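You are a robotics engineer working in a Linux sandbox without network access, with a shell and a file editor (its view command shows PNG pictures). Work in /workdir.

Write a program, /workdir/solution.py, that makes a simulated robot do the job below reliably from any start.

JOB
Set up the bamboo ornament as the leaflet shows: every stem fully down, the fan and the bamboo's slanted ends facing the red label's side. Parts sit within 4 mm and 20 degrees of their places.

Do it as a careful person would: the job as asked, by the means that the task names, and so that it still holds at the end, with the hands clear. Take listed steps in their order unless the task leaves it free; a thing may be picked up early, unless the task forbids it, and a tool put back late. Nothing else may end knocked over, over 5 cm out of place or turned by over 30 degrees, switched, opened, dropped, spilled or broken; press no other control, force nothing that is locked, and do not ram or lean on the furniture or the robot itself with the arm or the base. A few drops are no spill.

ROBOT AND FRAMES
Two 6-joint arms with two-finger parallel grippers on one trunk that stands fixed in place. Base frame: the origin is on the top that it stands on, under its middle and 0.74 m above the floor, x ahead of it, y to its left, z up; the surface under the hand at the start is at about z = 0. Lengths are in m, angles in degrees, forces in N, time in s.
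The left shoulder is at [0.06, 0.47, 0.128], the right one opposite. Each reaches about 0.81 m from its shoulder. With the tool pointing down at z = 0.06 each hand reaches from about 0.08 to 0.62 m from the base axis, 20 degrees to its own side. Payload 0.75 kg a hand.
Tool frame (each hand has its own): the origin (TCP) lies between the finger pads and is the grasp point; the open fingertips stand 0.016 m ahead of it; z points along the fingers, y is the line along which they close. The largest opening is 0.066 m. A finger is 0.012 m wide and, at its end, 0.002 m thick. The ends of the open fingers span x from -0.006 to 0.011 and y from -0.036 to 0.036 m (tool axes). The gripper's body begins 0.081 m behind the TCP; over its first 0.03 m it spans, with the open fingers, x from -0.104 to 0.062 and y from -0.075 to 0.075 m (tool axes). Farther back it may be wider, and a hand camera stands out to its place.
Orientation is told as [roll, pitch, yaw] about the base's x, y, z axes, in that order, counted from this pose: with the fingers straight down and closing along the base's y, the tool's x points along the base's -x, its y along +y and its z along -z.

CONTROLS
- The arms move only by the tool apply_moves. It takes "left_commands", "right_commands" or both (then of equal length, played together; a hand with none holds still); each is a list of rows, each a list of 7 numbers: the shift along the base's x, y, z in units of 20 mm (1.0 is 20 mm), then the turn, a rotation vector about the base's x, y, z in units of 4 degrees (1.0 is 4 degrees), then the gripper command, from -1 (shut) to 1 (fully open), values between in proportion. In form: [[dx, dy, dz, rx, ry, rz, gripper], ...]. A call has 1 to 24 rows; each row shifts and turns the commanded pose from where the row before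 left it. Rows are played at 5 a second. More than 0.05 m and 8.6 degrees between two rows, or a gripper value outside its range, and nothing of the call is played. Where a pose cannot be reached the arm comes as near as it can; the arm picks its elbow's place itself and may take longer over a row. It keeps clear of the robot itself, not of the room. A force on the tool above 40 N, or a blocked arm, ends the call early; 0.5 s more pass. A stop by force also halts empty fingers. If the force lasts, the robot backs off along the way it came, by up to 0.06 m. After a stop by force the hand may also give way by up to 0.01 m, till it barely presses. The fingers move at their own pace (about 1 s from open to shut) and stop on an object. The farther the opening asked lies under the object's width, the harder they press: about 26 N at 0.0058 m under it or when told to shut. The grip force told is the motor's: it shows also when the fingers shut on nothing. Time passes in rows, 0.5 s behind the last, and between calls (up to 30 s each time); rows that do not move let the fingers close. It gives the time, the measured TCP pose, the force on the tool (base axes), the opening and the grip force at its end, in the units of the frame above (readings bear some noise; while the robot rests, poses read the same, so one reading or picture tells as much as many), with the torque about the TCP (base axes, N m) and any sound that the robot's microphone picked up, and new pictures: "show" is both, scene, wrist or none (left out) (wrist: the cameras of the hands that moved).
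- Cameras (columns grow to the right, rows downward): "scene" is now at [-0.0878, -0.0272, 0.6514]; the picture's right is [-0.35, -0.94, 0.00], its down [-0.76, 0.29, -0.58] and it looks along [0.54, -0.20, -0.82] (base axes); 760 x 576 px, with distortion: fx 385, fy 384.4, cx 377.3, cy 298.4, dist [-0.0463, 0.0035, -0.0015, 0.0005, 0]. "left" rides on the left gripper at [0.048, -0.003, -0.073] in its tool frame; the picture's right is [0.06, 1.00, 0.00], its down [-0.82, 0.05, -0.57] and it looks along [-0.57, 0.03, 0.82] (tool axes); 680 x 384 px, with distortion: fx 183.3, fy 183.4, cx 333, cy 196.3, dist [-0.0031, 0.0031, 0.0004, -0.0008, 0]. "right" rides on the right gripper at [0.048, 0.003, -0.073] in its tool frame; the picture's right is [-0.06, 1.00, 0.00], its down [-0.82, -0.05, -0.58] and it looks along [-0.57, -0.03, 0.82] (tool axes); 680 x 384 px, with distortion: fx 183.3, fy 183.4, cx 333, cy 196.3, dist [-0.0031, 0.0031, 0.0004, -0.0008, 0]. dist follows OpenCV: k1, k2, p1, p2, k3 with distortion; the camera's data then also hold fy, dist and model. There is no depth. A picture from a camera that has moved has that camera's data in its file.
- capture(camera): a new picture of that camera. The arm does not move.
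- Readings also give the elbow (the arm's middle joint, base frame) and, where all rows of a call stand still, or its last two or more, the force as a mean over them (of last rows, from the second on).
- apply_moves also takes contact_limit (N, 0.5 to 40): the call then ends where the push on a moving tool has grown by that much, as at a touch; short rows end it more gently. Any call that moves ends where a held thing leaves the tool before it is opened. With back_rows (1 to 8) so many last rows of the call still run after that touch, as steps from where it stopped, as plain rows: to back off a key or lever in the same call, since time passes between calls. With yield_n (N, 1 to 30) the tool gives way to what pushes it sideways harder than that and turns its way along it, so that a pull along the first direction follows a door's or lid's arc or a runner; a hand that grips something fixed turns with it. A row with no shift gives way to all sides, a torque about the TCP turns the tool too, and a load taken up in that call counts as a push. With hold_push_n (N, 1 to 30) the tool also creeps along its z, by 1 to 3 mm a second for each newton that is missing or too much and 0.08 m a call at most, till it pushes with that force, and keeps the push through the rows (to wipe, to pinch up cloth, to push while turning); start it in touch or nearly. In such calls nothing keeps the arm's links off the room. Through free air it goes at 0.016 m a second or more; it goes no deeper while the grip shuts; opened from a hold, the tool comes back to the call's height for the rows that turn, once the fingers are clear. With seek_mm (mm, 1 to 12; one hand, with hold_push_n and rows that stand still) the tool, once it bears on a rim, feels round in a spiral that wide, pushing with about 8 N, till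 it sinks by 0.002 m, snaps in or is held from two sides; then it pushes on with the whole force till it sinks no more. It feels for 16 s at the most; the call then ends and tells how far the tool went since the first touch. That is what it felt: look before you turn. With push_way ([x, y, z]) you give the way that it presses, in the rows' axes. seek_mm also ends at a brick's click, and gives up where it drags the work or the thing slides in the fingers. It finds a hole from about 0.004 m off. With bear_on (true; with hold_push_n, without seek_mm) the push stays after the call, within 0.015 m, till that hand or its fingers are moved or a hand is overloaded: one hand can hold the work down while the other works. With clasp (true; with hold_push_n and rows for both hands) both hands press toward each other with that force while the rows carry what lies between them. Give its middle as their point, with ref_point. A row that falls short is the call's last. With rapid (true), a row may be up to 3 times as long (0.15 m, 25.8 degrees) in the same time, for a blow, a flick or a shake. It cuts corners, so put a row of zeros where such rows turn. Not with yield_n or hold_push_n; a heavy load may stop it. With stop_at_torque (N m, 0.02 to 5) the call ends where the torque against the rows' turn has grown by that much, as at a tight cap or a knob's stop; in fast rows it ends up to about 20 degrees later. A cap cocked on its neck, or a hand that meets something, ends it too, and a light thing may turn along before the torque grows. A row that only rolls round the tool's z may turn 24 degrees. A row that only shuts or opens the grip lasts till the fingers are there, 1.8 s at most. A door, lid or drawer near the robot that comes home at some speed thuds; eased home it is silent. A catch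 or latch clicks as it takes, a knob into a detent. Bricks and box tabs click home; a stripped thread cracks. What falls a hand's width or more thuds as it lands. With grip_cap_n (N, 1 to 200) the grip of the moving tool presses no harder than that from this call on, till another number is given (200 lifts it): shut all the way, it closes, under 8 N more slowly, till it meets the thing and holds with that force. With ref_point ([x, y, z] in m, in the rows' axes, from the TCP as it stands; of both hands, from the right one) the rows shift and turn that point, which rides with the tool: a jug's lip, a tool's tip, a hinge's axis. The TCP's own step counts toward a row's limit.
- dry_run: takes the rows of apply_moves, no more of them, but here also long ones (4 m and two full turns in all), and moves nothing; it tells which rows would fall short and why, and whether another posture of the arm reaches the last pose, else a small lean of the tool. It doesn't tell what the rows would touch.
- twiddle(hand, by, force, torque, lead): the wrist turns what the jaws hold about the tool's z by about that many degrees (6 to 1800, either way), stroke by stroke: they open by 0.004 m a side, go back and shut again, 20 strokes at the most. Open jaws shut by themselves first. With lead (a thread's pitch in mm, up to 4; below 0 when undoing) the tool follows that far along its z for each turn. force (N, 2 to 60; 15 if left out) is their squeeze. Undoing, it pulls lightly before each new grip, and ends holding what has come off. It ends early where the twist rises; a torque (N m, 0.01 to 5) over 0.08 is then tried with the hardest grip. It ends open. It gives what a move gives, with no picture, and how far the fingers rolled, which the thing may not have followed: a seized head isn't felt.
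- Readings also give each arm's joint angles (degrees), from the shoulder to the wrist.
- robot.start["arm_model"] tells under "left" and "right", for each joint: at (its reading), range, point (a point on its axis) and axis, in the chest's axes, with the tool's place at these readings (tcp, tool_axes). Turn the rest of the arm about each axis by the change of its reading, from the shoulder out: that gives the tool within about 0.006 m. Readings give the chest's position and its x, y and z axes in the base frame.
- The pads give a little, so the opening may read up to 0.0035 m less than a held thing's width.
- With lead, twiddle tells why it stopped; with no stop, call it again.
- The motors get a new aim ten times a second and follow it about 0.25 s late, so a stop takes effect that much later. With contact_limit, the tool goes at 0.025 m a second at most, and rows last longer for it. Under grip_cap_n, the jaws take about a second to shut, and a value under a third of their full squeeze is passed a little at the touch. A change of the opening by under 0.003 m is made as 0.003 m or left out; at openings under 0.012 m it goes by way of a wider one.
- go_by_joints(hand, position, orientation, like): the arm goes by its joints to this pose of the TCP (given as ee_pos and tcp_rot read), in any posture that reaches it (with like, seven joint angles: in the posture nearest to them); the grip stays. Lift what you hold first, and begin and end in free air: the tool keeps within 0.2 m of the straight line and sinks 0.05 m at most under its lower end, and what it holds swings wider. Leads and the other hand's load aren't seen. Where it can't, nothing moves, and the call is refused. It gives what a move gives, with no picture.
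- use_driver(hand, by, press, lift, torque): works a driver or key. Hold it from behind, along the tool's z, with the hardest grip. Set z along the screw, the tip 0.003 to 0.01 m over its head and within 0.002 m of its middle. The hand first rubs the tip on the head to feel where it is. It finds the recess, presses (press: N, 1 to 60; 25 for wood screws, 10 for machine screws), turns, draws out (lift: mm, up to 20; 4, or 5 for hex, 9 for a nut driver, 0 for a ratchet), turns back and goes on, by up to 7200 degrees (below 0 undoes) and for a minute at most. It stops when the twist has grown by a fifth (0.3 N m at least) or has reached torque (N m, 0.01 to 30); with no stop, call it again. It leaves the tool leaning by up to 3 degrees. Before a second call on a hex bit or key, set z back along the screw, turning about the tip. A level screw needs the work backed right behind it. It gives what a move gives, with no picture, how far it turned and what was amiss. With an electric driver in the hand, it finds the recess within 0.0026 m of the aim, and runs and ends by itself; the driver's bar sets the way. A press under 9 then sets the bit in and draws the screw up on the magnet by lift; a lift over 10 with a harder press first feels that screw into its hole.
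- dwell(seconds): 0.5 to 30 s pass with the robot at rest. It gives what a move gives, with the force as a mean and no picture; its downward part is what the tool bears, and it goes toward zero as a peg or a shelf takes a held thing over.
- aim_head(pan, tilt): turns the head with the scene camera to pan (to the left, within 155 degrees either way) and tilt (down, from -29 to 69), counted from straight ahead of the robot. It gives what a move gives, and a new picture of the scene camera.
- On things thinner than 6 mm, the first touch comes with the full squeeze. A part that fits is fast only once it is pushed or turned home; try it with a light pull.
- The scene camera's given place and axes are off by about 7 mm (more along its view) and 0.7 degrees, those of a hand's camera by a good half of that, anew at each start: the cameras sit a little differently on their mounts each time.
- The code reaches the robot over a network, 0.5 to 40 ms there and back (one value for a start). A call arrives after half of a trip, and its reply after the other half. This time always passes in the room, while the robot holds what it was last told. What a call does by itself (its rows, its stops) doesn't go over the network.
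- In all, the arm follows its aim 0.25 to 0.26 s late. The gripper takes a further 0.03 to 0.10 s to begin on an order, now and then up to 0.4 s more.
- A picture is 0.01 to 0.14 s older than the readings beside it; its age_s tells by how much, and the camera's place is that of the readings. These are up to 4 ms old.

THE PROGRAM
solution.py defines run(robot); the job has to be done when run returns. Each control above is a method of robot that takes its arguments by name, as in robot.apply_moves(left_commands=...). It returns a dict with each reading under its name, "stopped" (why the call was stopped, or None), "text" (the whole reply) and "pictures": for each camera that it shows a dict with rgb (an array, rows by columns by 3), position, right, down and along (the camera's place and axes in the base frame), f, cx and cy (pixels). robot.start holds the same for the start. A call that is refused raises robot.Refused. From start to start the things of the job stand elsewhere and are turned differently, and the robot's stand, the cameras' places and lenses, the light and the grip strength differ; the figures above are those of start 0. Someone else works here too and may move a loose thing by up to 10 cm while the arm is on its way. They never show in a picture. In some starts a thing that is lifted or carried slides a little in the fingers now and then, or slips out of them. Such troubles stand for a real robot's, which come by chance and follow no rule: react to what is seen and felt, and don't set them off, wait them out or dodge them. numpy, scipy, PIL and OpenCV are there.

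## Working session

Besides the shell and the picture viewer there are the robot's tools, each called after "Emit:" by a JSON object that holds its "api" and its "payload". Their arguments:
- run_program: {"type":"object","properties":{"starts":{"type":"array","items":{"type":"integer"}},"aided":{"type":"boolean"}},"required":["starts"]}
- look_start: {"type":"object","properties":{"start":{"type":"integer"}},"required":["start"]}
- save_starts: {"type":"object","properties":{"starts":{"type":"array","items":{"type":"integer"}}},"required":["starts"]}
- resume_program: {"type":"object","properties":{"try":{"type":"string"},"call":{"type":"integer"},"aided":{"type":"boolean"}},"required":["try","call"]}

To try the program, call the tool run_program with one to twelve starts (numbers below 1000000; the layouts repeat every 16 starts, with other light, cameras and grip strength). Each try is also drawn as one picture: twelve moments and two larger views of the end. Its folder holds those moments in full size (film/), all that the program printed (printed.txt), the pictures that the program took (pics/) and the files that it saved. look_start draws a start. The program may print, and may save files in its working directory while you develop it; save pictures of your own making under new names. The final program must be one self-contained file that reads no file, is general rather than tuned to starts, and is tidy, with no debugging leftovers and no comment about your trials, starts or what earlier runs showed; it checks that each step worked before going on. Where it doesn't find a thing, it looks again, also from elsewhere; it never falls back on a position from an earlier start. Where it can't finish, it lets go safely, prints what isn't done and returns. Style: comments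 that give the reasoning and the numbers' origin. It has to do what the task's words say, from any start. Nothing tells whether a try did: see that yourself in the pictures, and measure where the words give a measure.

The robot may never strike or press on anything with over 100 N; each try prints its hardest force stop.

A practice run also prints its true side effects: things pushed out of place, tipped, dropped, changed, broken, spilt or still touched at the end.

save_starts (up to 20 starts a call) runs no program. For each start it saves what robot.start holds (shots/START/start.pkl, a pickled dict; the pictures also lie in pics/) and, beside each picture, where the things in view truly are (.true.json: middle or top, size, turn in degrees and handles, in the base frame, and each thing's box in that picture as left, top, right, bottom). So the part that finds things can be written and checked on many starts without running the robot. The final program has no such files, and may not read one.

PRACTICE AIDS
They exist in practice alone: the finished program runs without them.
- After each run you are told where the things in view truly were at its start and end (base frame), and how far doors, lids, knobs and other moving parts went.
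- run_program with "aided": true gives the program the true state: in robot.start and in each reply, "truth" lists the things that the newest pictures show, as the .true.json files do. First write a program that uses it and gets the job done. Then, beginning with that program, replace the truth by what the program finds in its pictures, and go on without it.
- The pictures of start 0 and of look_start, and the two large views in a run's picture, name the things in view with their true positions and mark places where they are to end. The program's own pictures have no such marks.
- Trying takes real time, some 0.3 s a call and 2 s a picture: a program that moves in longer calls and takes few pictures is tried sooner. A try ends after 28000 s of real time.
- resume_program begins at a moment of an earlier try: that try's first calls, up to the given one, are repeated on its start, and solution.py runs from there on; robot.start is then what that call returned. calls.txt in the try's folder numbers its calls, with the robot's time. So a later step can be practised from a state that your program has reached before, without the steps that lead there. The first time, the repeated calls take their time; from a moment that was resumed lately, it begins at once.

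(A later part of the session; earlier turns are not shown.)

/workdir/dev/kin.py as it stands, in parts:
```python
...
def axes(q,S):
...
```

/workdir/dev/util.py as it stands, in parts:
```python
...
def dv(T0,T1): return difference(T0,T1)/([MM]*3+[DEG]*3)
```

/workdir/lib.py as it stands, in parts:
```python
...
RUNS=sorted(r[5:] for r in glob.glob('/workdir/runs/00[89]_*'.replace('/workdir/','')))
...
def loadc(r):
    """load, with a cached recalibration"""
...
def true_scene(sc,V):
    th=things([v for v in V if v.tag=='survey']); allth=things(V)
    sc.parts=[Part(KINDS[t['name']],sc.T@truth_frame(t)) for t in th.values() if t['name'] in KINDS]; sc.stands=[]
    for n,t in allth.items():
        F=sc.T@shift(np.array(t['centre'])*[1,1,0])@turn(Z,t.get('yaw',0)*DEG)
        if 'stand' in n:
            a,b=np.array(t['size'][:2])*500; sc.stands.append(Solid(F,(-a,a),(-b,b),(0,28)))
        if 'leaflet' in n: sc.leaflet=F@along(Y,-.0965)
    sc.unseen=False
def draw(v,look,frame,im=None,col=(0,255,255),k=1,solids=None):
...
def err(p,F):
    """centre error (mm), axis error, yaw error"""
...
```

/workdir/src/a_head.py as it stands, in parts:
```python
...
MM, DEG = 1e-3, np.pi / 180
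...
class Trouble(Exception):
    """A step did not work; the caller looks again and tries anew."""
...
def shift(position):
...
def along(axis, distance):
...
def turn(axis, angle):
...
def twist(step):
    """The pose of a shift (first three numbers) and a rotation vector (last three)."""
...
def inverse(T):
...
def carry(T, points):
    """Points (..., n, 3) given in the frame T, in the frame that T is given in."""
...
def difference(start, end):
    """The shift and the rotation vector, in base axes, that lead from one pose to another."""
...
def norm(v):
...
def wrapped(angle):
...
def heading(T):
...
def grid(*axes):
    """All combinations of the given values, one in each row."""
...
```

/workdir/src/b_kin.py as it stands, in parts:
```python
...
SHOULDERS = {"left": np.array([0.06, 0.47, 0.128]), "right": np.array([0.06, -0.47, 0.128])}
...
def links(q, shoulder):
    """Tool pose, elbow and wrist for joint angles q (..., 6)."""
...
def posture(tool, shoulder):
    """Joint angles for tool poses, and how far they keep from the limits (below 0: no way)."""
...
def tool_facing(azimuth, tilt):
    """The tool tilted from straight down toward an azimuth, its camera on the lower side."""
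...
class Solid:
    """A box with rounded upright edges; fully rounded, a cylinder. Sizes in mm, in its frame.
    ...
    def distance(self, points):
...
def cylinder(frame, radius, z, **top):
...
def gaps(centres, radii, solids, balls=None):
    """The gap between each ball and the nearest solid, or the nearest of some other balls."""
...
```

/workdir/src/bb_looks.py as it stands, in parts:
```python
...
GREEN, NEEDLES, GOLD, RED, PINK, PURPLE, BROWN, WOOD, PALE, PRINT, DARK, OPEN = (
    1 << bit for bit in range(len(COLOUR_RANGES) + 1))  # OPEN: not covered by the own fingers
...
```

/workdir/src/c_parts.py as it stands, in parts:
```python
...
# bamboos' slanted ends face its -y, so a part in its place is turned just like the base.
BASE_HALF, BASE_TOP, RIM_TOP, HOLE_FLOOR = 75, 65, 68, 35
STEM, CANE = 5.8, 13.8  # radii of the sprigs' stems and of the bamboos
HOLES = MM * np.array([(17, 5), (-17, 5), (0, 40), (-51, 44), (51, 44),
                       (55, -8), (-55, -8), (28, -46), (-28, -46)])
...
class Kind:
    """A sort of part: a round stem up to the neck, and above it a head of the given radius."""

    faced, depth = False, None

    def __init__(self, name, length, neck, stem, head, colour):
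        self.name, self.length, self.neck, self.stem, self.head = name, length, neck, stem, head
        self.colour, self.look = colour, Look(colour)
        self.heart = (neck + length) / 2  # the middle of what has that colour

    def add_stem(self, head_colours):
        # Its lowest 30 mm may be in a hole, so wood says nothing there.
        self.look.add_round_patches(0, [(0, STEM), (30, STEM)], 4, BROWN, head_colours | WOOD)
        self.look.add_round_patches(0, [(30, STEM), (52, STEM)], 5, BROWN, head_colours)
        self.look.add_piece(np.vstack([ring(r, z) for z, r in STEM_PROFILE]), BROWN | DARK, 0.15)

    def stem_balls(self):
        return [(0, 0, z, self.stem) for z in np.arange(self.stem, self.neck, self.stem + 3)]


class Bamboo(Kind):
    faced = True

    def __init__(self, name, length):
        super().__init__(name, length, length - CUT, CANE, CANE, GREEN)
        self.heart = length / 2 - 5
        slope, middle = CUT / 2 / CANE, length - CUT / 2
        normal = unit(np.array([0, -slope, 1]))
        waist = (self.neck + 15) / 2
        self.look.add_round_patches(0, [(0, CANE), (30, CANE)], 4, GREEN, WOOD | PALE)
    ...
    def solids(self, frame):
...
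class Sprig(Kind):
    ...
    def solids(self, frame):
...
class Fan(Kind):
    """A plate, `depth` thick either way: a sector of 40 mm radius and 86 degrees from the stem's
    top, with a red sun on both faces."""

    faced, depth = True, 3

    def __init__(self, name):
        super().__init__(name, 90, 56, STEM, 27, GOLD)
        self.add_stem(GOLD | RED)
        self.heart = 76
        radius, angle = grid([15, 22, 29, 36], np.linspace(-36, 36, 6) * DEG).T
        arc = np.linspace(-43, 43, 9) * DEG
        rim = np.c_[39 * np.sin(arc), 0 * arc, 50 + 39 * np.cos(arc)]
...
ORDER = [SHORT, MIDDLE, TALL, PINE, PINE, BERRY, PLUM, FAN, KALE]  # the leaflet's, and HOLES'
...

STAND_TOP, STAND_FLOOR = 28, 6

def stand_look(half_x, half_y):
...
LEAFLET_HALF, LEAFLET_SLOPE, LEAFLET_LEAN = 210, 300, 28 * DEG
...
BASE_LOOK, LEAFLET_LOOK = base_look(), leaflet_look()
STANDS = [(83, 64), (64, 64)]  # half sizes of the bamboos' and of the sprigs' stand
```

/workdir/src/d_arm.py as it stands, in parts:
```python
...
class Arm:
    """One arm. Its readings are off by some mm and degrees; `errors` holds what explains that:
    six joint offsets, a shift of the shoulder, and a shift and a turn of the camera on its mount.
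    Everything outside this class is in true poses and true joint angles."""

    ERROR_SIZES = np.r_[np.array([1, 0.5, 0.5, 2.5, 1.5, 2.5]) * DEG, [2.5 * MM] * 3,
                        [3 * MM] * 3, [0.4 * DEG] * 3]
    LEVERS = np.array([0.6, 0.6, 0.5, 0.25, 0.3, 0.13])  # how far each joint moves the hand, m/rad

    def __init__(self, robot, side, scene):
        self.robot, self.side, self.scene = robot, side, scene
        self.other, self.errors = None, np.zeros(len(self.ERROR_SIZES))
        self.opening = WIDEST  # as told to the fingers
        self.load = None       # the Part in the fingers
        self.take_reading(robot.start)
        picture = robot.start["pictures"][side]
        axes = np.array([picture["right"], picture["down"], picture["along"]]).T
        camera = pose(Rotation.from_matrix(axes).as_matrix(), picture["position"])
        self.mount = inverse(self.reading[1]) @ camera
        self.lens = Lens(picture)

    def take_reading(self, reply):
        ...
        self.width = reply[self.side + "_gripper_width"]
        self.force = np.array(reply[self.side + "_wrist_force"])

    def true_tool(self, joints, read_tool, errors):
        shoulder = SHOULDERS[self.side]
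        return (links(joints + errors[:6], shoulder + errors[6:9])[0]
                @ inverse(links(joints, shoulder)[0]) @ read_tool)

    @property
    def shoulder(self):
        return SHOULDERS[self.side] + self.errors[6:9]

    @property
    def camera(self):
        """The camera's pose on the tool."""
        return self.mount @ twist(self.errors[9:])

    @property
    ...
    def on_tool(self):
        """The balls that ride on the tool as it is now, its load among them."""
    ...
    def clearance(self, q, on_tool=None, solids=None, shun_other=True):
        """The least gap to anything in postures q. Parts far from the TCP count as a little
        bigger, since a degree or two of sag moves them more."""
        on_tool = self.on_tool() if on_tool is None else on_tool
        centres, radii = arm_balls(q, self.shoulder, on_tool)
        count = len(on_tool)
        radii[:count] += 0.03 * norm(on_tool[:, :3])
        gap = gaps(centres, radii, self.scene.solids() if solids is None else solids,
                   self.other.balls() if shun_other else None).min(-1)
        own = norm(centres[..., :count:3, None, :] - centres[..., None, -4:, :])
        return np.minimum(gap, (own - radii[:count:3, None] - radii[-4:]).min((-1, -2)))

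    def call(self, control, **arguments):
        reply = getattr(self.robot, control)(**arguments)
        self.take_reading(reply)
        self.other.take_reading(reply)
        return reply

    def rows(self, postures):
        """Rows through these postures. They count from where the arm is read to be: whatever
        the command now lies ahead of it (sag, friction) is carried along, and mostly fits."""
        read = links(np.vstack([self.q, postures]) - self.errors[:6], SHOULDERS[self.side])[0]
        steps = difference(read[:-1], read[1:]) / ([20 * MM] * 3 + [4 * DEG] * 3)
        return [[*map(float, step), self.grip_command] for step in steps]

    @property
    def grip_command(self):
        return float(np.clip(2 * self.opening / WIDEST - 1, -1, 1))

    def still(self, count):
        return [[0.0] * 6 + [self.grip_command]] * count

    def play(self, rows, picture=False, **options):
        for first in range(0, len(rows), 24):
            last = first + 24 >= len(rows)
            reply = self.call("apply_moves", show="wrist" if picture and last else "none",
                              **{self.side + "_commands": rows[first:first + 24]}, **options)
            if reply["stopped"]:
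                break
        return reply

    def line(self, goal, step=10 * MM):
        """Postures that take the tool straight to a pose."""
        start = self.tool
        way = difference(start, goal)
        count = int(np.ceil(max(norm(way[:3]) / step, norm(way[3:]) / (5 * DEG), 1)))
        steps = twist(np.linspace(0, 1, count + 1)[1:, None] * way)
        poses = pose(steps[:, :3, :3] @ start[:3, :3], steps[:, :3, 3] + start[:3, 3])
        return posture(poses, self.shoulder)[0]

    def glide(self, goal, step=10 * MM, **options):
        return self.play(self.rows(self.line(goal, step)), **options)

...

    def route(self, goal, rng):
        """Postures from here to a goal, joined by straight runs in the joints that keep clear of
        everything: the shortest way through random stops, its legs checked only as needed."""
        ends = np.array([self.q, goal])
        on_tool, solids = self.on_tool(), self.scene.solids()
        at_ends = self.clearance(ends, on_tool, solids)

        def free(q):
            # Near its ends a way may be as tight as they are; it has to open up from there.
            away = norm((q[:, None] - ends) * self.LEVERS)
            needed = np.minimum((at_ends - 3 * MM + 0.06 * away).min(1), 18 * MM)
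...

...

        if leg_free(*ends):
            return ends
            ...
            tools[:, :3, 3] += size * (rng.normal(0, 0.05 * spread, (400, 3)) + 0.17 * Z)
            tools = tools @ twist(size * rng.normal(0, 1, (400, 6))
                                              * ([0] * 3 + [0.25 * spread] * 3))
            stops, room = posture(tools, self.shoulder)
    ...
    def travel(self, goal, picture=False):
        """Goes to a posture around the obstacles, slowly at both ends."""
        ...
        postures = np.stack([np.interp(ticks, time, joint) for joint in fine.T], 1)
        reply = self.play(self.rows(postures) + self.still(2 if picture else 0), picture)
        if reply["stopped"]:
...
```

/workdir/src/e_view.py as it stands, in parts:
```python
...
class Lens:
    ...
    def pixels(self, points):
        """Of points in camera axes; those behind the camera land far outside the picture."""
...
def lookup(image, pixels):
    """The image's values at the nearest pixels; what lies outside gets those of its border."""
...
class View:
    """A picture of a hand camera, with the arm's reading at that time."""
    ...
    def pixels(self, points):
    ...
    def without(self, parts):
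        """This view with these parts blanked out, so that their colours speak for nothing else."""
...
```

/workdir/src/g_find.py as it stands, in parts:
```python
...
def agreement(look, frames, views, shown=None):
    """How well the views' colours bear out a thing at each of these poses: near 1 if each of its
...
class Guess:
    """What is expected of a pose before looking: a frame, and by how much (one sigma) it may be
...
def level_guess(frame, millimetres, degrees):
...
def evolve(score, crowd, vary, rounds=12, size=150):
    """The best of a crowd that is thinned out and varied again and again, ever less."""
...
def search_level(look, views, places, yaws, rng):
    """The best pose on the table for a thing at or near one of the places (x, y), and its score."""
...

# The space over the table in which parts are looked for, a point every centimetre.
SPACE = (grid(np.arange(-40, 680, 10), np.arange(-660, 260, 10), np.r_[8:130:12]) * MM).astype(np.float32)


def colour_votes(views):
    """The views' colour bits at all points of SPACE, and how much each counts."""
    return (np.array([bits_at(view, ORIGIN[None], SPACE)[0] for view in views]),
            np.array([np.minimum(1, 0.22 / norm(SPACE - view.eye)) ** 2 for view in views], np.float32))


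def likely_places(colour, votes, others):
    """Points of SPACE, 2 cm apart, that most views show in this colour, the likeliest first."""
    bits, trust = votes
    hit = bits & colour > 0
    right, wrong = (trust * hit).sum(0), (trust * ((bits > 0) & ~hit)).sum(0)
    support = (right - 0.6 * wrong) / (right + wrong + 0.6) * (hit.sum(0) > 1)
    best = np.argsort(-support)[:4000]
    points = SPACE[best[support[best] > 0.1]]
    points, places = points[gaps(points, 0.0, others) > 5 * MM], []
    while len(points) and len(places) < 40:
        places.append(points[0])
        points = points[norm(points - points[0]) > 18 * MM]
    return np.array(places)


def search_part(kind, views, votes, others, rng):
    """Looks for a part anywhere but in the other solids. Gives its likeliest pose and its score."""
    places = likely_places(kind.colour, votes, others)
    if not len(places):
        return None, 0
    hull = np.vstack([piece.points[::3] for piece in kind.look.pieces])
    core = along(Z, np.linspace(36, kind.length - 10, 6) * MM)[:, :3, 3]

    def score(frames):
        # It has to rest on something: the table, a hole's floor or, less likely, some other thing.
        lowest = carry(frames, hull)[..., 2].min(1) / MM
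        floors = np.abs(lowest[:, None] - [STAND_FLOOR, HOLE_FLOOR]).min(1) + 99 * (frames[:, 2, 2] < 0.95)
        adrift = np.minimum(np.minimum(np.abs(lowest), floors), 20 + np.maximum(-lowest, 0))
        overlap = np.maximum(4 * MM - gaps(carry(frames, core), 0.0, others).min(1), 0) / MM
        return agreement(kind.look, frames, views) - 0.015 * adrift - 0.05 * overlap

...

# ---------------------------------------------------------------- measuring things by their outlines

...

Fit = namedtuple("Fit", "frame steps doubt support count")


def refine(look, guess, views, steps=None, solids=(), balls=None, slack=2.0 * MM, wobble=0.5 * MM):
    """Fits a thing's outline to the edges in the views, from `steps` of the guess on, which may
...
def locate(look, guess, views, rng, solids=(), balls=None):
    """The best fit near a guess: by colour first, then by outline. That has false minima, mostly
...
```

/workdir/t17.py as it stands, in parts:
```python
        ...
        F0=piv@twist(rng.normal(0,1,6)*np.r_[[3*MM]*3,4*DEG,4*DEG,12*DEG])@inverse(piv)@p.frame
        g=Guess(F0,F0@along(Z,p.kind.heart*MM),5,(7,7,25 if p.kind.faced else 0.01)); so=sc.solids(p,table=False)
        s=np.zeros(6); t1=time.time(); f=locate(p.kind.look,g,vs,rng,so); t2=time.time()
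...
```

```bash
cd /workdir; cp -r src src_old1; cat > src/f_scene.py <<'EOF'
# ---------------------------------------------------------------- what stands on the table

class Part:
    def __init__(self, kind, frame=None):
        self.kind = kind
        self.place = frame  # its frame, unless it is held; while it is lost, its last known one
        self.lost = frame is None
        self.holder = None  # the Arm that has it; then `grip` is its frame in the tool's
        self.grip = None

    @property
    def frame(self):
        return self.holder.tool @ self.grip if self.holder else self.place

    def put(self, frame):
        self.place, self.lost = frame, False
        if self.holder:
            self.grip = inverse(self.holder.tool) @ frame

    def pass_to(self, arm):
        """Notes that this arm now has it, or none."""
        frame = self.frame
        if self.holder:
            self.holder.load = None
        self.holder = arm
        if arm:
            arm.load = self
        self.put(frame)

    def balls_in(self, frame):
        balls = self.kind.balls()
        return np.c_[carry(frame, balls[:, :3]), balls[:, 3]]

    def point(self, height):
        """A point of its axis, so many mm over its foot."""
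        return self.frame[:3, 3] + np.multiply.outer(np.multiply(height, MM), self.frame[:3, 2])

    @property
    def upright(self):
        return self.frame[2, 2] > 0.94


ORIGIN = np.eye(4)
TABLE = Solid(ORIGIN, (-1000, 1500), (-1500, 1500), (-200, 0))
# The robot's own mast and arm bases, and the neighbouring work place with its leads, boxes and
# chart, which is simply kept out of. It starts 0.15 m to the robot's left at the nearest.
FIXED = [cylinder(ORIGIN, 58, (0, 60)), cylinder(shift([-0.01, 0, 0]), 45, (0, 300)),
         Solid(ORIGIN, (-160, 20), (-70, 70), (300, 750))]
for _shoulder in SHOULDERS.values():
    FIXED += [cylinder(shift(_shoulder * [1, 1, 0]), 112, (0, 22)),
              cylinder(shift(_shoulder * [1, 1, 0]), 72, (0, 160))]
NEIGHBOUR = [Solid(ORIGIN, (150, 410), (185, 900), (0, 16)),
             Solid(ORIGIN, (390, 800), (150, 900), (0, 105)),
             Solid(ORIGIN, (500, 800), (270, 900), (0, 330))]
# Till the table has been looked over, all of it counts as covered with things as high as a
# sprig in its stand, its middle as high as the tall bamboo, and its far side as the leaflet.
UNSEEN = [Solid(ORIGIN, (-50, 800), (-750, 200), (0, 135)),
          Solid(ORIGIN, (120, 800), (-300, 200), (0, 195)),
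          Solid(ORIGIN, (470, 800), (-550, 150), (0, 270))]


class Scene:
    def __init__(self):
        self.rng = np.random.default_rng(0)
        self.base = None      # its pose
        self.leaflet = None   # its pose
        self.stands = {}      # a solid for each of STANDS
        self.parts = [Part(kind) for kind in ORDER]
        self.unseen = UNSEEN  # where there may be things not yet found

    def standing(self, without=None):
        """The parts whose places are known and that no hand holds."""
        return [part for part in self.parts if not (part is without or part.lost or part.holder)]

    def things(self, without=None, base=True):
        """The solids of all that has been found, which may hide something or be in the way."""
        found = list(self.stands.values())
        if base and self.base is not None:
            found.append(Solid(self.base, (-BASE_HALF, BASE_HALF), (-BASE_HALF, BASE_HALF), (0, RIM_TOP)))
        if self.leaflet is not None:
            found += leaflet_solids(self.leaflet)
        return found + [solid for part in self.standing(without) for solid in part.kind.solids(part.frame)]

    def obstacles(self, without=None, table=TABLE):
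        return self.things(without) + FIXED + NEIGHBOUR + self.unseen + [table]

    def seat(self, hole):
        """The frame of a part that stands fully down in a hole."""
        return self.base @ shift([*HOLES[hole], HOLE_FLOOR * MM])

    def hole_of(self, part):
        """The number of the base's hole that a part stands in, or None."""
        if part.lost or part.holder or not part.upright:
            return None
        foot = carry(inverse(self.base), part.point([0]))[0]
        apart = norm(HOLES - foot[:2])
        return apart.argmin() if apart.min() < 7 * MM and foot[2] < (BASE_TOP - 5) * MM else None

    def part_in(self, hole):
        return next((part for part in self.parts if self.hole_of(part) == hole), None)

    def move_base(self, frame):
        for part in self.parts:
            if self.hole_of(part) is not None:
                part.put(frame @ inverse(self.base) @ part.frame)
        self.base = frame

    def done(self, hole):
        """Whether the hole's part is in it, with about half of the job's 20 degrees to spare and
        a millimetre of its 4 for the error in measuring."""
        part = self.part_in(hole)
        if part is None or part.kind is not ORDER[hole]:
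            return False
        turned = wrapped((heading(part.frame) - heading(self.base)) * part.kind.faces)
        return part.frame[2, 3] < (HOLE_FLOOR + 3) * MM and abs(turned) <= 11 * DEG * part.kind.faces


def leaflet_solids(frame):
    return [Solid(frame @ turn(X, -LEAFLET_LEAN), (-LEAFLET_HALF, LEAFLET_HALF), (0, 40),
                  (0, LEAFLET_SLOPE)),
            Solid(frame, (-LEAFLET_HALF, LEAFLET_HALF), (60, 195), (0, 110))]


EOF
python - <<'EOF'
p='src/c_parts.py'; s=open(p).read()
s=s.replace('''    """A sort of part: a round stem up to the neck, and above it a head of the given radius."""

    faced, depth = False, None
''','''    """A sort of part: a round stem up to the neck, and above it a head of the given radius.
    `faces` is the number of its sides that may face the label; 0 if that does not matter."""

    faces, depth = 0, None
''')
s=s.replace("class Bamboo(Kind):\n    faced = True","class Bamboo(Kind):\n    faces = 1").replace("faced, depth = True, 3","faces, depth = 2, 2")
s=s.replace("STANDS = [(83, 64), (64, 64)]  # half sizes of the bamboos' and of the sprigs' stand","STANDS = {half: stand_look(*half) for half in ((83, 64), (64, 64))}  # the bamboos', the sprigs'")
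s=s.replace("STAND_TOP, STAND_FLOOR = 28, 6","STAND_TOP, STAND_FLOOR = 28, 6")
s=s.replace("BASE_HALF, BASE_TOP, RIM_TOP, HOLE_FLOOR = 75, 65, 68, 35\n","BASE_HALF, BASE_TOP, RIM_TOP, HOLE_FLOOR = 75, 65, 68, 35\nHOLE_DEPTH = BASE_TOP - HOLE_FLOOR\n")
open(p,'w').write(s)

p='src/d_arm.py'; s=open(p).read()
s=s.replace('''    LEVERS = np.array([0.6, 0.6, 0.5, 0.25, 0.3, 0.13])  # how far each joint moves the hand, m/rad
''','''    LEVERS = np.array([0.6, 0.6, 0.5, 0.25, 0.3, 0.13])  # how far each joint moves the hand, m/rad
    # Friction holds a joint till its command leads it by about this much (measured; on the low side).
    SLACK = np.array([0.25, 0.5, 0.4, 0.1, 0.1, 0.15]) * DEG
''')
s=s.replace('''        self.take_reading(robot.start)
''','''        self.take_reading(robot.start)
        self.aim = self.q      # the joint angles last commanded, counted as they are read
''')
s=s.replace("self.scene.solids() if solids is None","self.scene.obstacles() if solids is None").replace("self.on_tool(), self.scene.solids()","self.on_tool(), self.scene.obstacles()")
a=s.index('    def call(self'); b=s.index('    @property\n    def grip_command')
s=s[:a]+'''    def call(self, control, **arguments):
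        reply = getattr(self.robot, control)(**arguments)
        self.take_reading(reply)
        self.other.take_reading(reply)
        return reply

    def rows(self, postures):
        """Rows through these postures. They count from where the arm is read to be, so its sag
        is carried along. Where a joint turns round, its command crosses the slack at once."""
        path = np.vstack([self.q, postures]) - self.errors[:6]
        leads = [np.clip(self.aim - path[0], -self.SLACK, self.SLACK)]
        for step in np.diff(path, axis=0):
            leads.append(np.clip(leads[-1] + 5 * step, -self.SLACK, self.SLACK))
        self.aim = path[-1] + leads[-1]
        read = links(path + leads, SHOULDERS[self.side])[0]
        steps = difference(read[:-1], read[1:]) / ([20 * MM] * 3 + [4 * DEG] * 3)
        return [[*map(float, step), self.grip_command] for step in steps]

'''+s[b:]
a=s.index('    def play(self'); b=s.index('    def line(self')
s=s[:a]+'''    def play(self, rows, picture=False):
        """Plays rows; gives a View from their end if asked. A stop, or a load lost, is Trouble."""
        rows = rows + self.still(2 if picture else 0)
        for first in range(0, len(rows), 24):
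            last = first + 24 >= len(rows)
            reply = self.call("apply_moves", show="wrist" if picture and last else "none",
                              **{self.side + "_commands": rows[first:first + 24]})
            if reply["stopped"]:
                self.aim = self.q - self.errors[:6]
                raise Trouble(f"the {self.side} arm was stopped: {reply['stopped']}")
        return View(self, reply) if picture else None

    def look(self):
        return View(self, self.call("capture", camera=self.side))

'''+s[b:]
a=s.index('    def glide(self'); b=s.index('    def route(self')
s=s[:a]+'''    def glide(self, goal, picture=False):
        return self.play(self.rows(self.line(goal)), picture)

    def nudge(self, offset):
        self.glide(shift(offset) @ self.tool)

    def settle(self, goal, within):
        """Works the tool in on a pose, as friction leaves it short. `within`: mm along its axes."""
        for _ in range(5):
            miss = difference(ORIGIN, inverse(goal) @ self.tool)
            if (np.abs(miss[:3]) < np.multiply(within, MM)).all() and norm(miss[3:]) < 1.5 * DEG:
                return
            self.glide(goal)

    def set_opening(self, opening):
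        self.opening = opening
        self.play(self.still(1))

'''+s[b:]
a=s.index('        reply = self.play(self.rows(postures) + self.still(2')
s=s[:a]+'''        return self.play(self.rows(postures), picture)

    def park(self):
        """Goes high over its own side of the table, out of the other arm's way."""
        tool = shift([0.27, SHOULDERS[self.side][1], 0.36]) @ tool_facing(0, 0)
        goal = posture(tool, self.shoulder)[0]
        if np.abs(goal - self.q).max() > 6 * DEG:
            self.travel(goal)


'''
s=s.replace('''            tools = tools @ twist(size * rng.normal(0, 1, (400, 6))
                                              * ([0] * 3 + [0.25 * spread] * 3))''','''            tools = tools @ twist(size * rng.normal(0, [0] * 3 + [0.25 * spread] * 3, (400, 6)))''')
open(p,'w').write(s)

p='src/g_find.py'; s=open(p).read()
a=s.index('# The space over the table'); b=s.index('# ---------------------------------------------------------------- measuring things')
s=s[:a]+'''# The space over the table in which parts are looked for, a point every centimetre.
SPACE = (grid(np.arange(-40, 680, 10), np.arange(-660, 260, 10), np.r_[8:160:12]) * MM).astype(np.float32)


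def likely_places(colour, views, others):
    """Points of SPACE, 2 cm apart, that most views show in this colour, the likeliest first."""
    right, wrong, hits = np.zeros((3, len(SPACE)), np.float32)
    for view in views:
        # Widened, as a thin thing would fall between the points.
        wide = cv2.dilate(view.bits & colour, np.ones((5, 5), np.uint8)) | view.bits & OPEN
        wide[[0, -1]] = wide[:, [0, -1]] = 0
        bits = lookup(wide, view.pixels(SPACE))
        hit, trust = bits & colour > 0, np.minimum(1, 0.22 / norm(SPACE - view.eye)) ** 2
        right, wrong, hits = right + trust * hit, wrong + trust * (bits == OPEN), hits + hit
    support = (right - 0.6 * wrong) / (right + wrong + 0.6) * (hits > 1)
    best = np.argsort(-support)[:8000]
    points = SPACE[best[support[best] > 0.1]]
    points, places = points[gaps(points, 0.0, others) > 5 * MM], []
    while len(points) and len(places) < 400:
        places.append(points[0])
        points = points[norm(points - points[0]) > 18 * MM]
    return np.array(places).reshape(-1, 3)


def search_part(kind, views, places, others, base, rng):
    """The likeliest pose of a part whose colour is at one of the places, and its score."""
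    hull = np.vstack([piece.points[::3] for piece in kind.look.pieces])
    core = along(Z, np.linspace(36, kind.length - 10, 6) * MM)[:, :3, 3]

    def rest(frames):
        """How far each is over what it could rest on (a top, a hole's floor), in mm."""
        lowest = carry(frames, hull)[..., 2].min(1) / MM
        on_base = np.abs(carry(inverse(base), frames[:, :3, 3])[:, :2]).max(1) < BASE_HALF * MM
        upright = frames[:, 2, 2] > 0.94
        return lowest - np.where(on_base, np.where(upright, HOLE_FLOOR, RIM_TOP), upright * STAND_FLOOR / 2)

    def score(frames):
        # It may also lean on something, so being off the ground costs only so much.
        adrift = np.maximum(np.minimum(rest(frames), 25), -rest(frames))
        overlap = np.maximum(4 * MM - gaps(carry(frames, core), 0.0, others).min(1), 0) / MM
        return agreement(kind.look, frames, views) - 0.015 * np.maximum(adrift - 3, 0) - 0.05 * overlap

    def vary(frames, scale):
        # About the heart or about the foot, as either may be known better than the other.
        pivots = along(Z, rng.choice([0, kind.heart], len(frames)) * MM)
        steps = rng.normal(0, [5 * MM] * 2 + [8 * MM] + [10 * DEG] * 2 + [50 * DEG], (len(frames), 6))
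        return frames @ pivots @ twist(scale * steps * (rng.random(steps.shape) < 0.5)) @ inverse(pivots)

    # It stands, or else it lies on its side, stands on its head, or leans on something.
    found = []
    for tilts, count in ((0,), 600), ((45, 80, 85, 90, 180), 1200):
        hearts = places[(rng.random(count) ** 2 * len(places)).astype(int)] + rng.normal(0, 4 * MM, (count, 3))
        frames = (shift(hearts) @ turn(Z, rng.uniform(0, 2 * np.pi, count))
                  @ turn(X, rng.choice(tilts, count) * DEG)
                  @ turn(Z, rng.uniform(0, 2 * np.pi, count)) @ along(Z, -kind.heart * MM))
        frames[::2, 2, 3] -= rest(frames[::2]) * MM
        found.append(evolve(score, frames, vary, rounds=13))
    return found, score(np.array(found))


'''+s[b:]
s+='''def part_guess(kind, frame, millimetres, degrees, turning):
    return Guess(frame, frame @ along(Z, kind.heart * MM), millimetres,
                 (degrees, degrees, turning if kind.faces else 0))


def best_views(views, points, count):
    """Those that have most of the points in the picture, and are nearest."""
    worth = np.array([(lookup(view.bits, view.pixels(points)) > 0).mean() / norm(view.eye - points.mean(0))
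                      for view in views])
    return [views[n] for n in np.argsort(-worth)[:count] if worth[n] > 0]


def axis_points(kind, frame):
    return carry(frame, along(Z, np.linspace(25, kind.length, 5) * MM)[:, :3, 3])


def find_part(kind, views, scene):
    """Looks for a part anywhere among the things found so far. Gives the best Fit, or None.
    A candidate found by colour has to be borne out by its outline; else the next one is tried."""
    others = scene.things()
    rest = [view.without(scene.standing()) for view in views]
    places, fits = likely_places(kind.colour, rest, others + FIXED), []
    for _ in range(4):
        if not len(places) or any(fit.support > SURE for fit in fits):
            break
        near = norm(places - places[0]) < 0.13
        frames, scores = search_part(kind, rest, places[near][:30], others + FIXED, scene.base, scene.rng)
        for frame, score in zip(frames, scores):
            if score > max(0.1, scores.max() - 0.15):
                fits.append(locate(kind.look, part_guess(kind, frame, 5, 7, 30),
                                   best_views(views, axis_points(kind, frame), 5), scene.rng, others))
        places = places[~near]
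    return max((fit for fit in fits if fit.count > 40), key=lambda fit: fit.support, default=None)


def find_block(look, views, middle, reach, scene, solids):
    """Looks for the base or a stand within reach of a point. Gives a Fit."""
    rng = scene.rng
    frame, _ = search_level(look, views, middle[:2] + rng.uniform(-reach, reach, (2500, 2)),
                            rng.uniform(-np.pi, np.pi, 2500), rng)
    views = best_views(views, carry(frame, look.points[::5]), 5)
    return locate(look, level_guess(frame, 5, 5), views, rng, solids)


def find_stands(views, scene):
    """Looks for a stand under each upright part that is in none yet."""
    for part in scene.standing():
        foot = part.point([0]) * [1, 1, 0]
        if part.upright and gaps(foot, 0.0, scene.things(part))[0] > 0:
            fits = {half: find_block(look, views, foot[0], 60 * MM, scene, scene.things())
                    for half, look in STANDS.items()}
            (x, y), fit = max(fits.items(), key=lambda item: item[1].support)
            stand = Solid(fit.frame, (-x, x), (-y, y), (0, STAND_TOP))
            if fit.support > FOUND and stand.distance(foot + 10 * MM * Z)[0] < -5 * MM:
                scene.stands[x, y] = stand


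'''
s=s.replace('''Fit = namedtuple("Fit", "frame steps doubt support count")
''','''Fit = namedtuple("Fit", "frame steps doubt support count")
# Support, the share of an outline that met an edge: 0.6 to 1 for a true fit, under 0.45 for a false one.
FOUND, SURE = 0.5, 0.6
''')
open(p,'w').write(s)
EOF
sed -i 's/\.faced/.faces/g' lib.py t17.py t18.py t19.py
python - <<'EOF'
p='/workdir/lib.py'; s=open(p).read()
s=s.replace("sc.stands=[]","sc.stands={}").replace("sc.stands.append(Solid(F,(-a,a),(-b,b),(0,28)))","sc.stands[round(a),round(b)]=Solid(F,(-a,a),(-b,b),(0,28))").replace("sc.unseen=False","sc.unseen=[]")
open(p,'w').write(s)
EOF
sed -i 's/sc.solids(p,table=False)/sc.things(p)/' t17.py t18.py t19.py
cat > t15.py <<'EOF'
from lib import *
for r in (RUNS if len(sys.argv)<2 else [x for x in RUNS if x[-2:] in sys.argv]):
    sc,arms,V=loadc(r); true_scene(sc,V); S=[v for v in V if v.tag=='survey']; t0=time.time(); o=[]
    me=Scene(); me.base=sc.base; me.leaflet=sc.leaflet
    for part in sorted(me.parts,key=lambda p:-p.kind.length):
        k=part.kind; f=find_part(k,S,me)
        if f is None: o.append(k.name[:4]+' none'); continue
        if f.support>FOUND: part.put(f.frame)
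        p=min([p for p in sc.parts if p.kind is k],key=lambda p:norm(p.point(50)-f.frame[:3,3])); d,t,y=err(p,f.frame)
        o.append('%s %.0f/%.0f/%.0f [%.2f]'%(k.name[:4],norm(d),t,y,f.support))
    t1=time.time(); find_stands(S,me)
    print(r[-2:],'; '.join(o),'%.1fs %.1fs'%(t1-t0,time.time()-t1),[(h,dv(s.frame,sc.stands[h].frame)[[0,1,5]].round().tolist() if h in sc.stands else '?') for h,s in me.stands.items()])
EOF
cat > par.sh <<'EOF'
(OMP_NUM_THREADS=1 OPENBLAS_NUM_THREADS=1 python $1 32 33 34 35 36 37 38 39 $2 > /tmp/a.txt 2>&1 & OMP_NUM_THREADS=1 OPENBLAS_NUM_THREADS=1 python $1 40 41 42 43 44 45 46 47 $2 > /tmp/b.txt 2>&1; wait; cat /tmp/a.txt /tmp/b.txt)
EOF
bash par.sh t15.py
```

```text
32 tall 8/8/1 [0.71]; midd 1/1/-4 [0.67]; pine 1/2/0 [0.83]; pine 1/2/0 [0.82]; shor 3/3/2 [0.67]; plum 4/10/0 [0.68]; berr 2/0/0 [0.84]; gold 2/2/-1 [0.65]; kale 1/0/0 [0.96] 15.5s 9.1s [((83, 64), [1.0, 0.0, 0.0]), ((64, 64), [-1.0, -0.0, -0.0])]
33 tall 1/0/2 [0.69]; midd 0/1/-4 [0.71]; pine 3/1/0 [0.88]; pine 1/2/0 [0.78]; shor 1/2/2 [0.69]; plum 1/15/0 [0.78]; berr 1/6/0 [0.83]; gold 7/3/-4 [0.65]; kale 1/0/0 [0.97] 14.2s 9.8s [((83, 64), [-0.0, 1.0, 0.0]), ((64, 64), [-0.0, -1.0, -90.0])]
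34 tall 1/1/2 [0.66]; midd 10/169/-149 [0.19]; pine 1/1/0 [0.97]; pine 1/0/0 [0.84]; shor 51/165/-24 [0.22]; plum 1/0/0 [0.73]; berr 1/0/0 [0.84]; gold none; kale 2/0/0 [0.93] 15.6s 8.6s [((83, 64), [0.0, -0.0, -180.0]), ((64, 64), [-0.0, 0.0, -90.0])]
35 tall 7/6/-3 [0.66]; midd 9/7/6 [0.68]; pine 1/1/0 [0.89]; pine 2/2/0 [0.80]; shor 7/9/-22 [0.62]; plum 3/9/0 [0.78]; berr 3/1/0 [0.79]; gold 627/28/-29 [0.34]; kale 6/7/0 [0.91] 14.9s 8.0s [((83, 64), [-1.0, 0.0, -179.0]), ((64, 64), [2.0, 1.0, -179.0])]
36 tall 1/1/3 [0.63]; midd 1/1/-1 [0.69]; pine 5/7/0 [0.83]; pine 1/1/0 [0.81]; shor 5/10/-14 [0.66]; plum 1/1/0 [0.74]; berr 1/0/0 [0.78]; gold 3/2/1 [0.53]; kale 2/1/0 [0.97] 16.4s 12.8s [((83, 64), [0.0, -0.0, 180.0]), ((64, 64), [-1.0, -0.0, 90.0])]
37 tall 3/1/2 [0.65]; midd 2/0/-2 [0.71]; pine 2/1/0 [0.80]; pine 5/179/0 [0.81]; shor 1/1/2 [0.58]; plum 5/3/0 [0.72]; berr 2/1/0 [0.82]; gold 1/0/0 [0.49]; kale 2/1/0 [0.99] 16.0s 8.5s [((83, 64), [2.0, 1.0, 180.0]), ((64, 64), [-3.0, -1.0, -90.0])]
38 tall 3/1/4 [0.63]; midd 1/0/-3 [0.66]; pine 1/0/0 [0.81]; pine 1/3/0 [0.73]; shor 3/2/3 [0.55]; plum 2/0/0 [0.74]; berr 1/0/0 [0.85]; gold 2/3/-4 [0.56]; kale 1/0/0 [0.99] 15.2s 9.5s [((83, 64), [0.0, -1.0, -180.0]), ((64, 64), [-0.0, -0.0, -89.0])]
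39 tall 2/0/-0 [0.52]; midd 1/1/-2 [0.66]; pine 0/1/0 [0.81]; pine 1/1/0 [0.84]; shor 34/11/-135 [0.25]; plum 12/15/0 [0.64]; berr 2/0/0 [0.78]; gold 1/0/-0 [0.56]; kale 15/62/0 [0.83] 18.3s 7.0s [((83, 64), [0.0, -1.0, -180.0]), ((64, 64), [1.0, -0.0, -90.0])]
40 tall 1/1/-3 [0.77]; midd 1/0/-2 [0.73]; pine 1/0/0 [0.88]; pine 1/1/0 [0.85]; shor 5/8/1 [0.70]; plum 3/1/0 [0.76]; berr 1/1/0 [0.81]; gold 1/6/2 [0.74]; kale 2/0/0 [0.99] 16.0s 8.9s [((83, 64), [-0.0, 0.0, -0.0]), ((64, 64), [-0.0, -1.0, 90.0])]
41 tall 4/1/2 [0.58]; midd 2/1/-2 [0.60]; pine 1/1/0 [0.91]; pine 56/160/0 [0.55]; shor 4/4/-33 [0.49]; plum 3/1/0 [0.74]; berr 2/0/0 [0.83]; gold 3/3/-0 [0.50]; kale 3/0/0 [0.98] 16.8s 6.3s [((83, 64), [3.0, -1.0, 179.0]), ((64, 64), [-2.0, -1.0, -0.0])]
42 tall 3/1/-2 [0.77]; midd 2/0/-3 [0.69]; pine 1/1/0 [0.91]; pine 3/1/0 [0.93]; shor 3/2/2 [0.64]; plum 4/2/0 [0.79]; berr 3/0/0 [0.82]; gold 2/5/0 [0.77]; kale 2/0/0 [0.99] 13.4s 10.2s [((83, 64), [-2.0, 1.0, -179.0]), ((64, 64), [2.0, 2.0, -90.0])]
43 tall 2/1/-1 [0.70]; midd 2/2/-4 [0.62]; pine 1/0/0 [0.92]; pine 1/1/0 [0.81]; shor 44/32/27 [0.22]; plum 7/10/0 [0.70]; berr 1/1/0 [0.81]; gold 2/4/-6 [0.48]; kale 31/22/0 [0.60] 21.2s 5.1s [((83, 64), [-0.0, 1.0, 0.0]), ((64, 64), [1.0, 0.0, -89.0])]
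44 tall 3/0/3 [0.69]; midd 1/1/1 [0.66]; pine 2/1/0 [0.86]; pine 3/1/0 [0.95]; shor 6/174/-10 [0.41]; plum 2/1/0 [0.75]; berr 2/0/0 [0.84]; gold 2/2/-4 [0.53]; kale 2/0/0 [0.97] 13.1s 8.9s [((83, 64), [2.0, 0.0, 180.0]), ((64, 64), [-0.0, -0.0, -90.0])]
45 tall 7/7/1 [0.63]; midd 1/1/-2 [0.73]; pine 2/1/0 [0.90]; pine 1/3/0 [0.85]; shor 49/30/-44 [0.24]; plum 1/1/0 [0.73]; berr 1/0/0 [0.84]; gold 0/0/0 [0.60]; kale 1/0/0 [0.99] 14.8s 11.1s [((83, 64), [-1.0, -0.0, -0.0]), ((64, 64), [-0.0, -0.0, -90.0])]
46 tall 2/2/2 [0.64]; midd 2/2/-2 [0.69]; pine 1/1/0 [0.88]; pine 73/91/0 [0.91]; shor 3/2/2 [0.69]; plum 1/1/0 [0.79]; berr 1/0/0 [0.85]; gold 1/4/-1 [0.66]; kale 1/0/0 [0.91] 12.9s 9.1s [((83, 64), [-0.0, -1.0, -1.0]), ((64, 64), [0.0, -1.0, 90.0])]
47 tall 1/0/2 [0.59]; midd 1/1/1 [0.66]; pine 0/1/0 [0.86]; pine 1/1/0 [0.88]; shor 1/1/1 [0.52]; plum 7/7/0 [0.72]; berr 2/0/0 [0.85]; gold 1/0/-0 [0.56]; kale 1/0/0 [1.00] 20.6s 10.7s [((83, 64), [-0.0, -1.0, -180.0]), ((64, 64), [1.0, -0.0, 91.0])]
```

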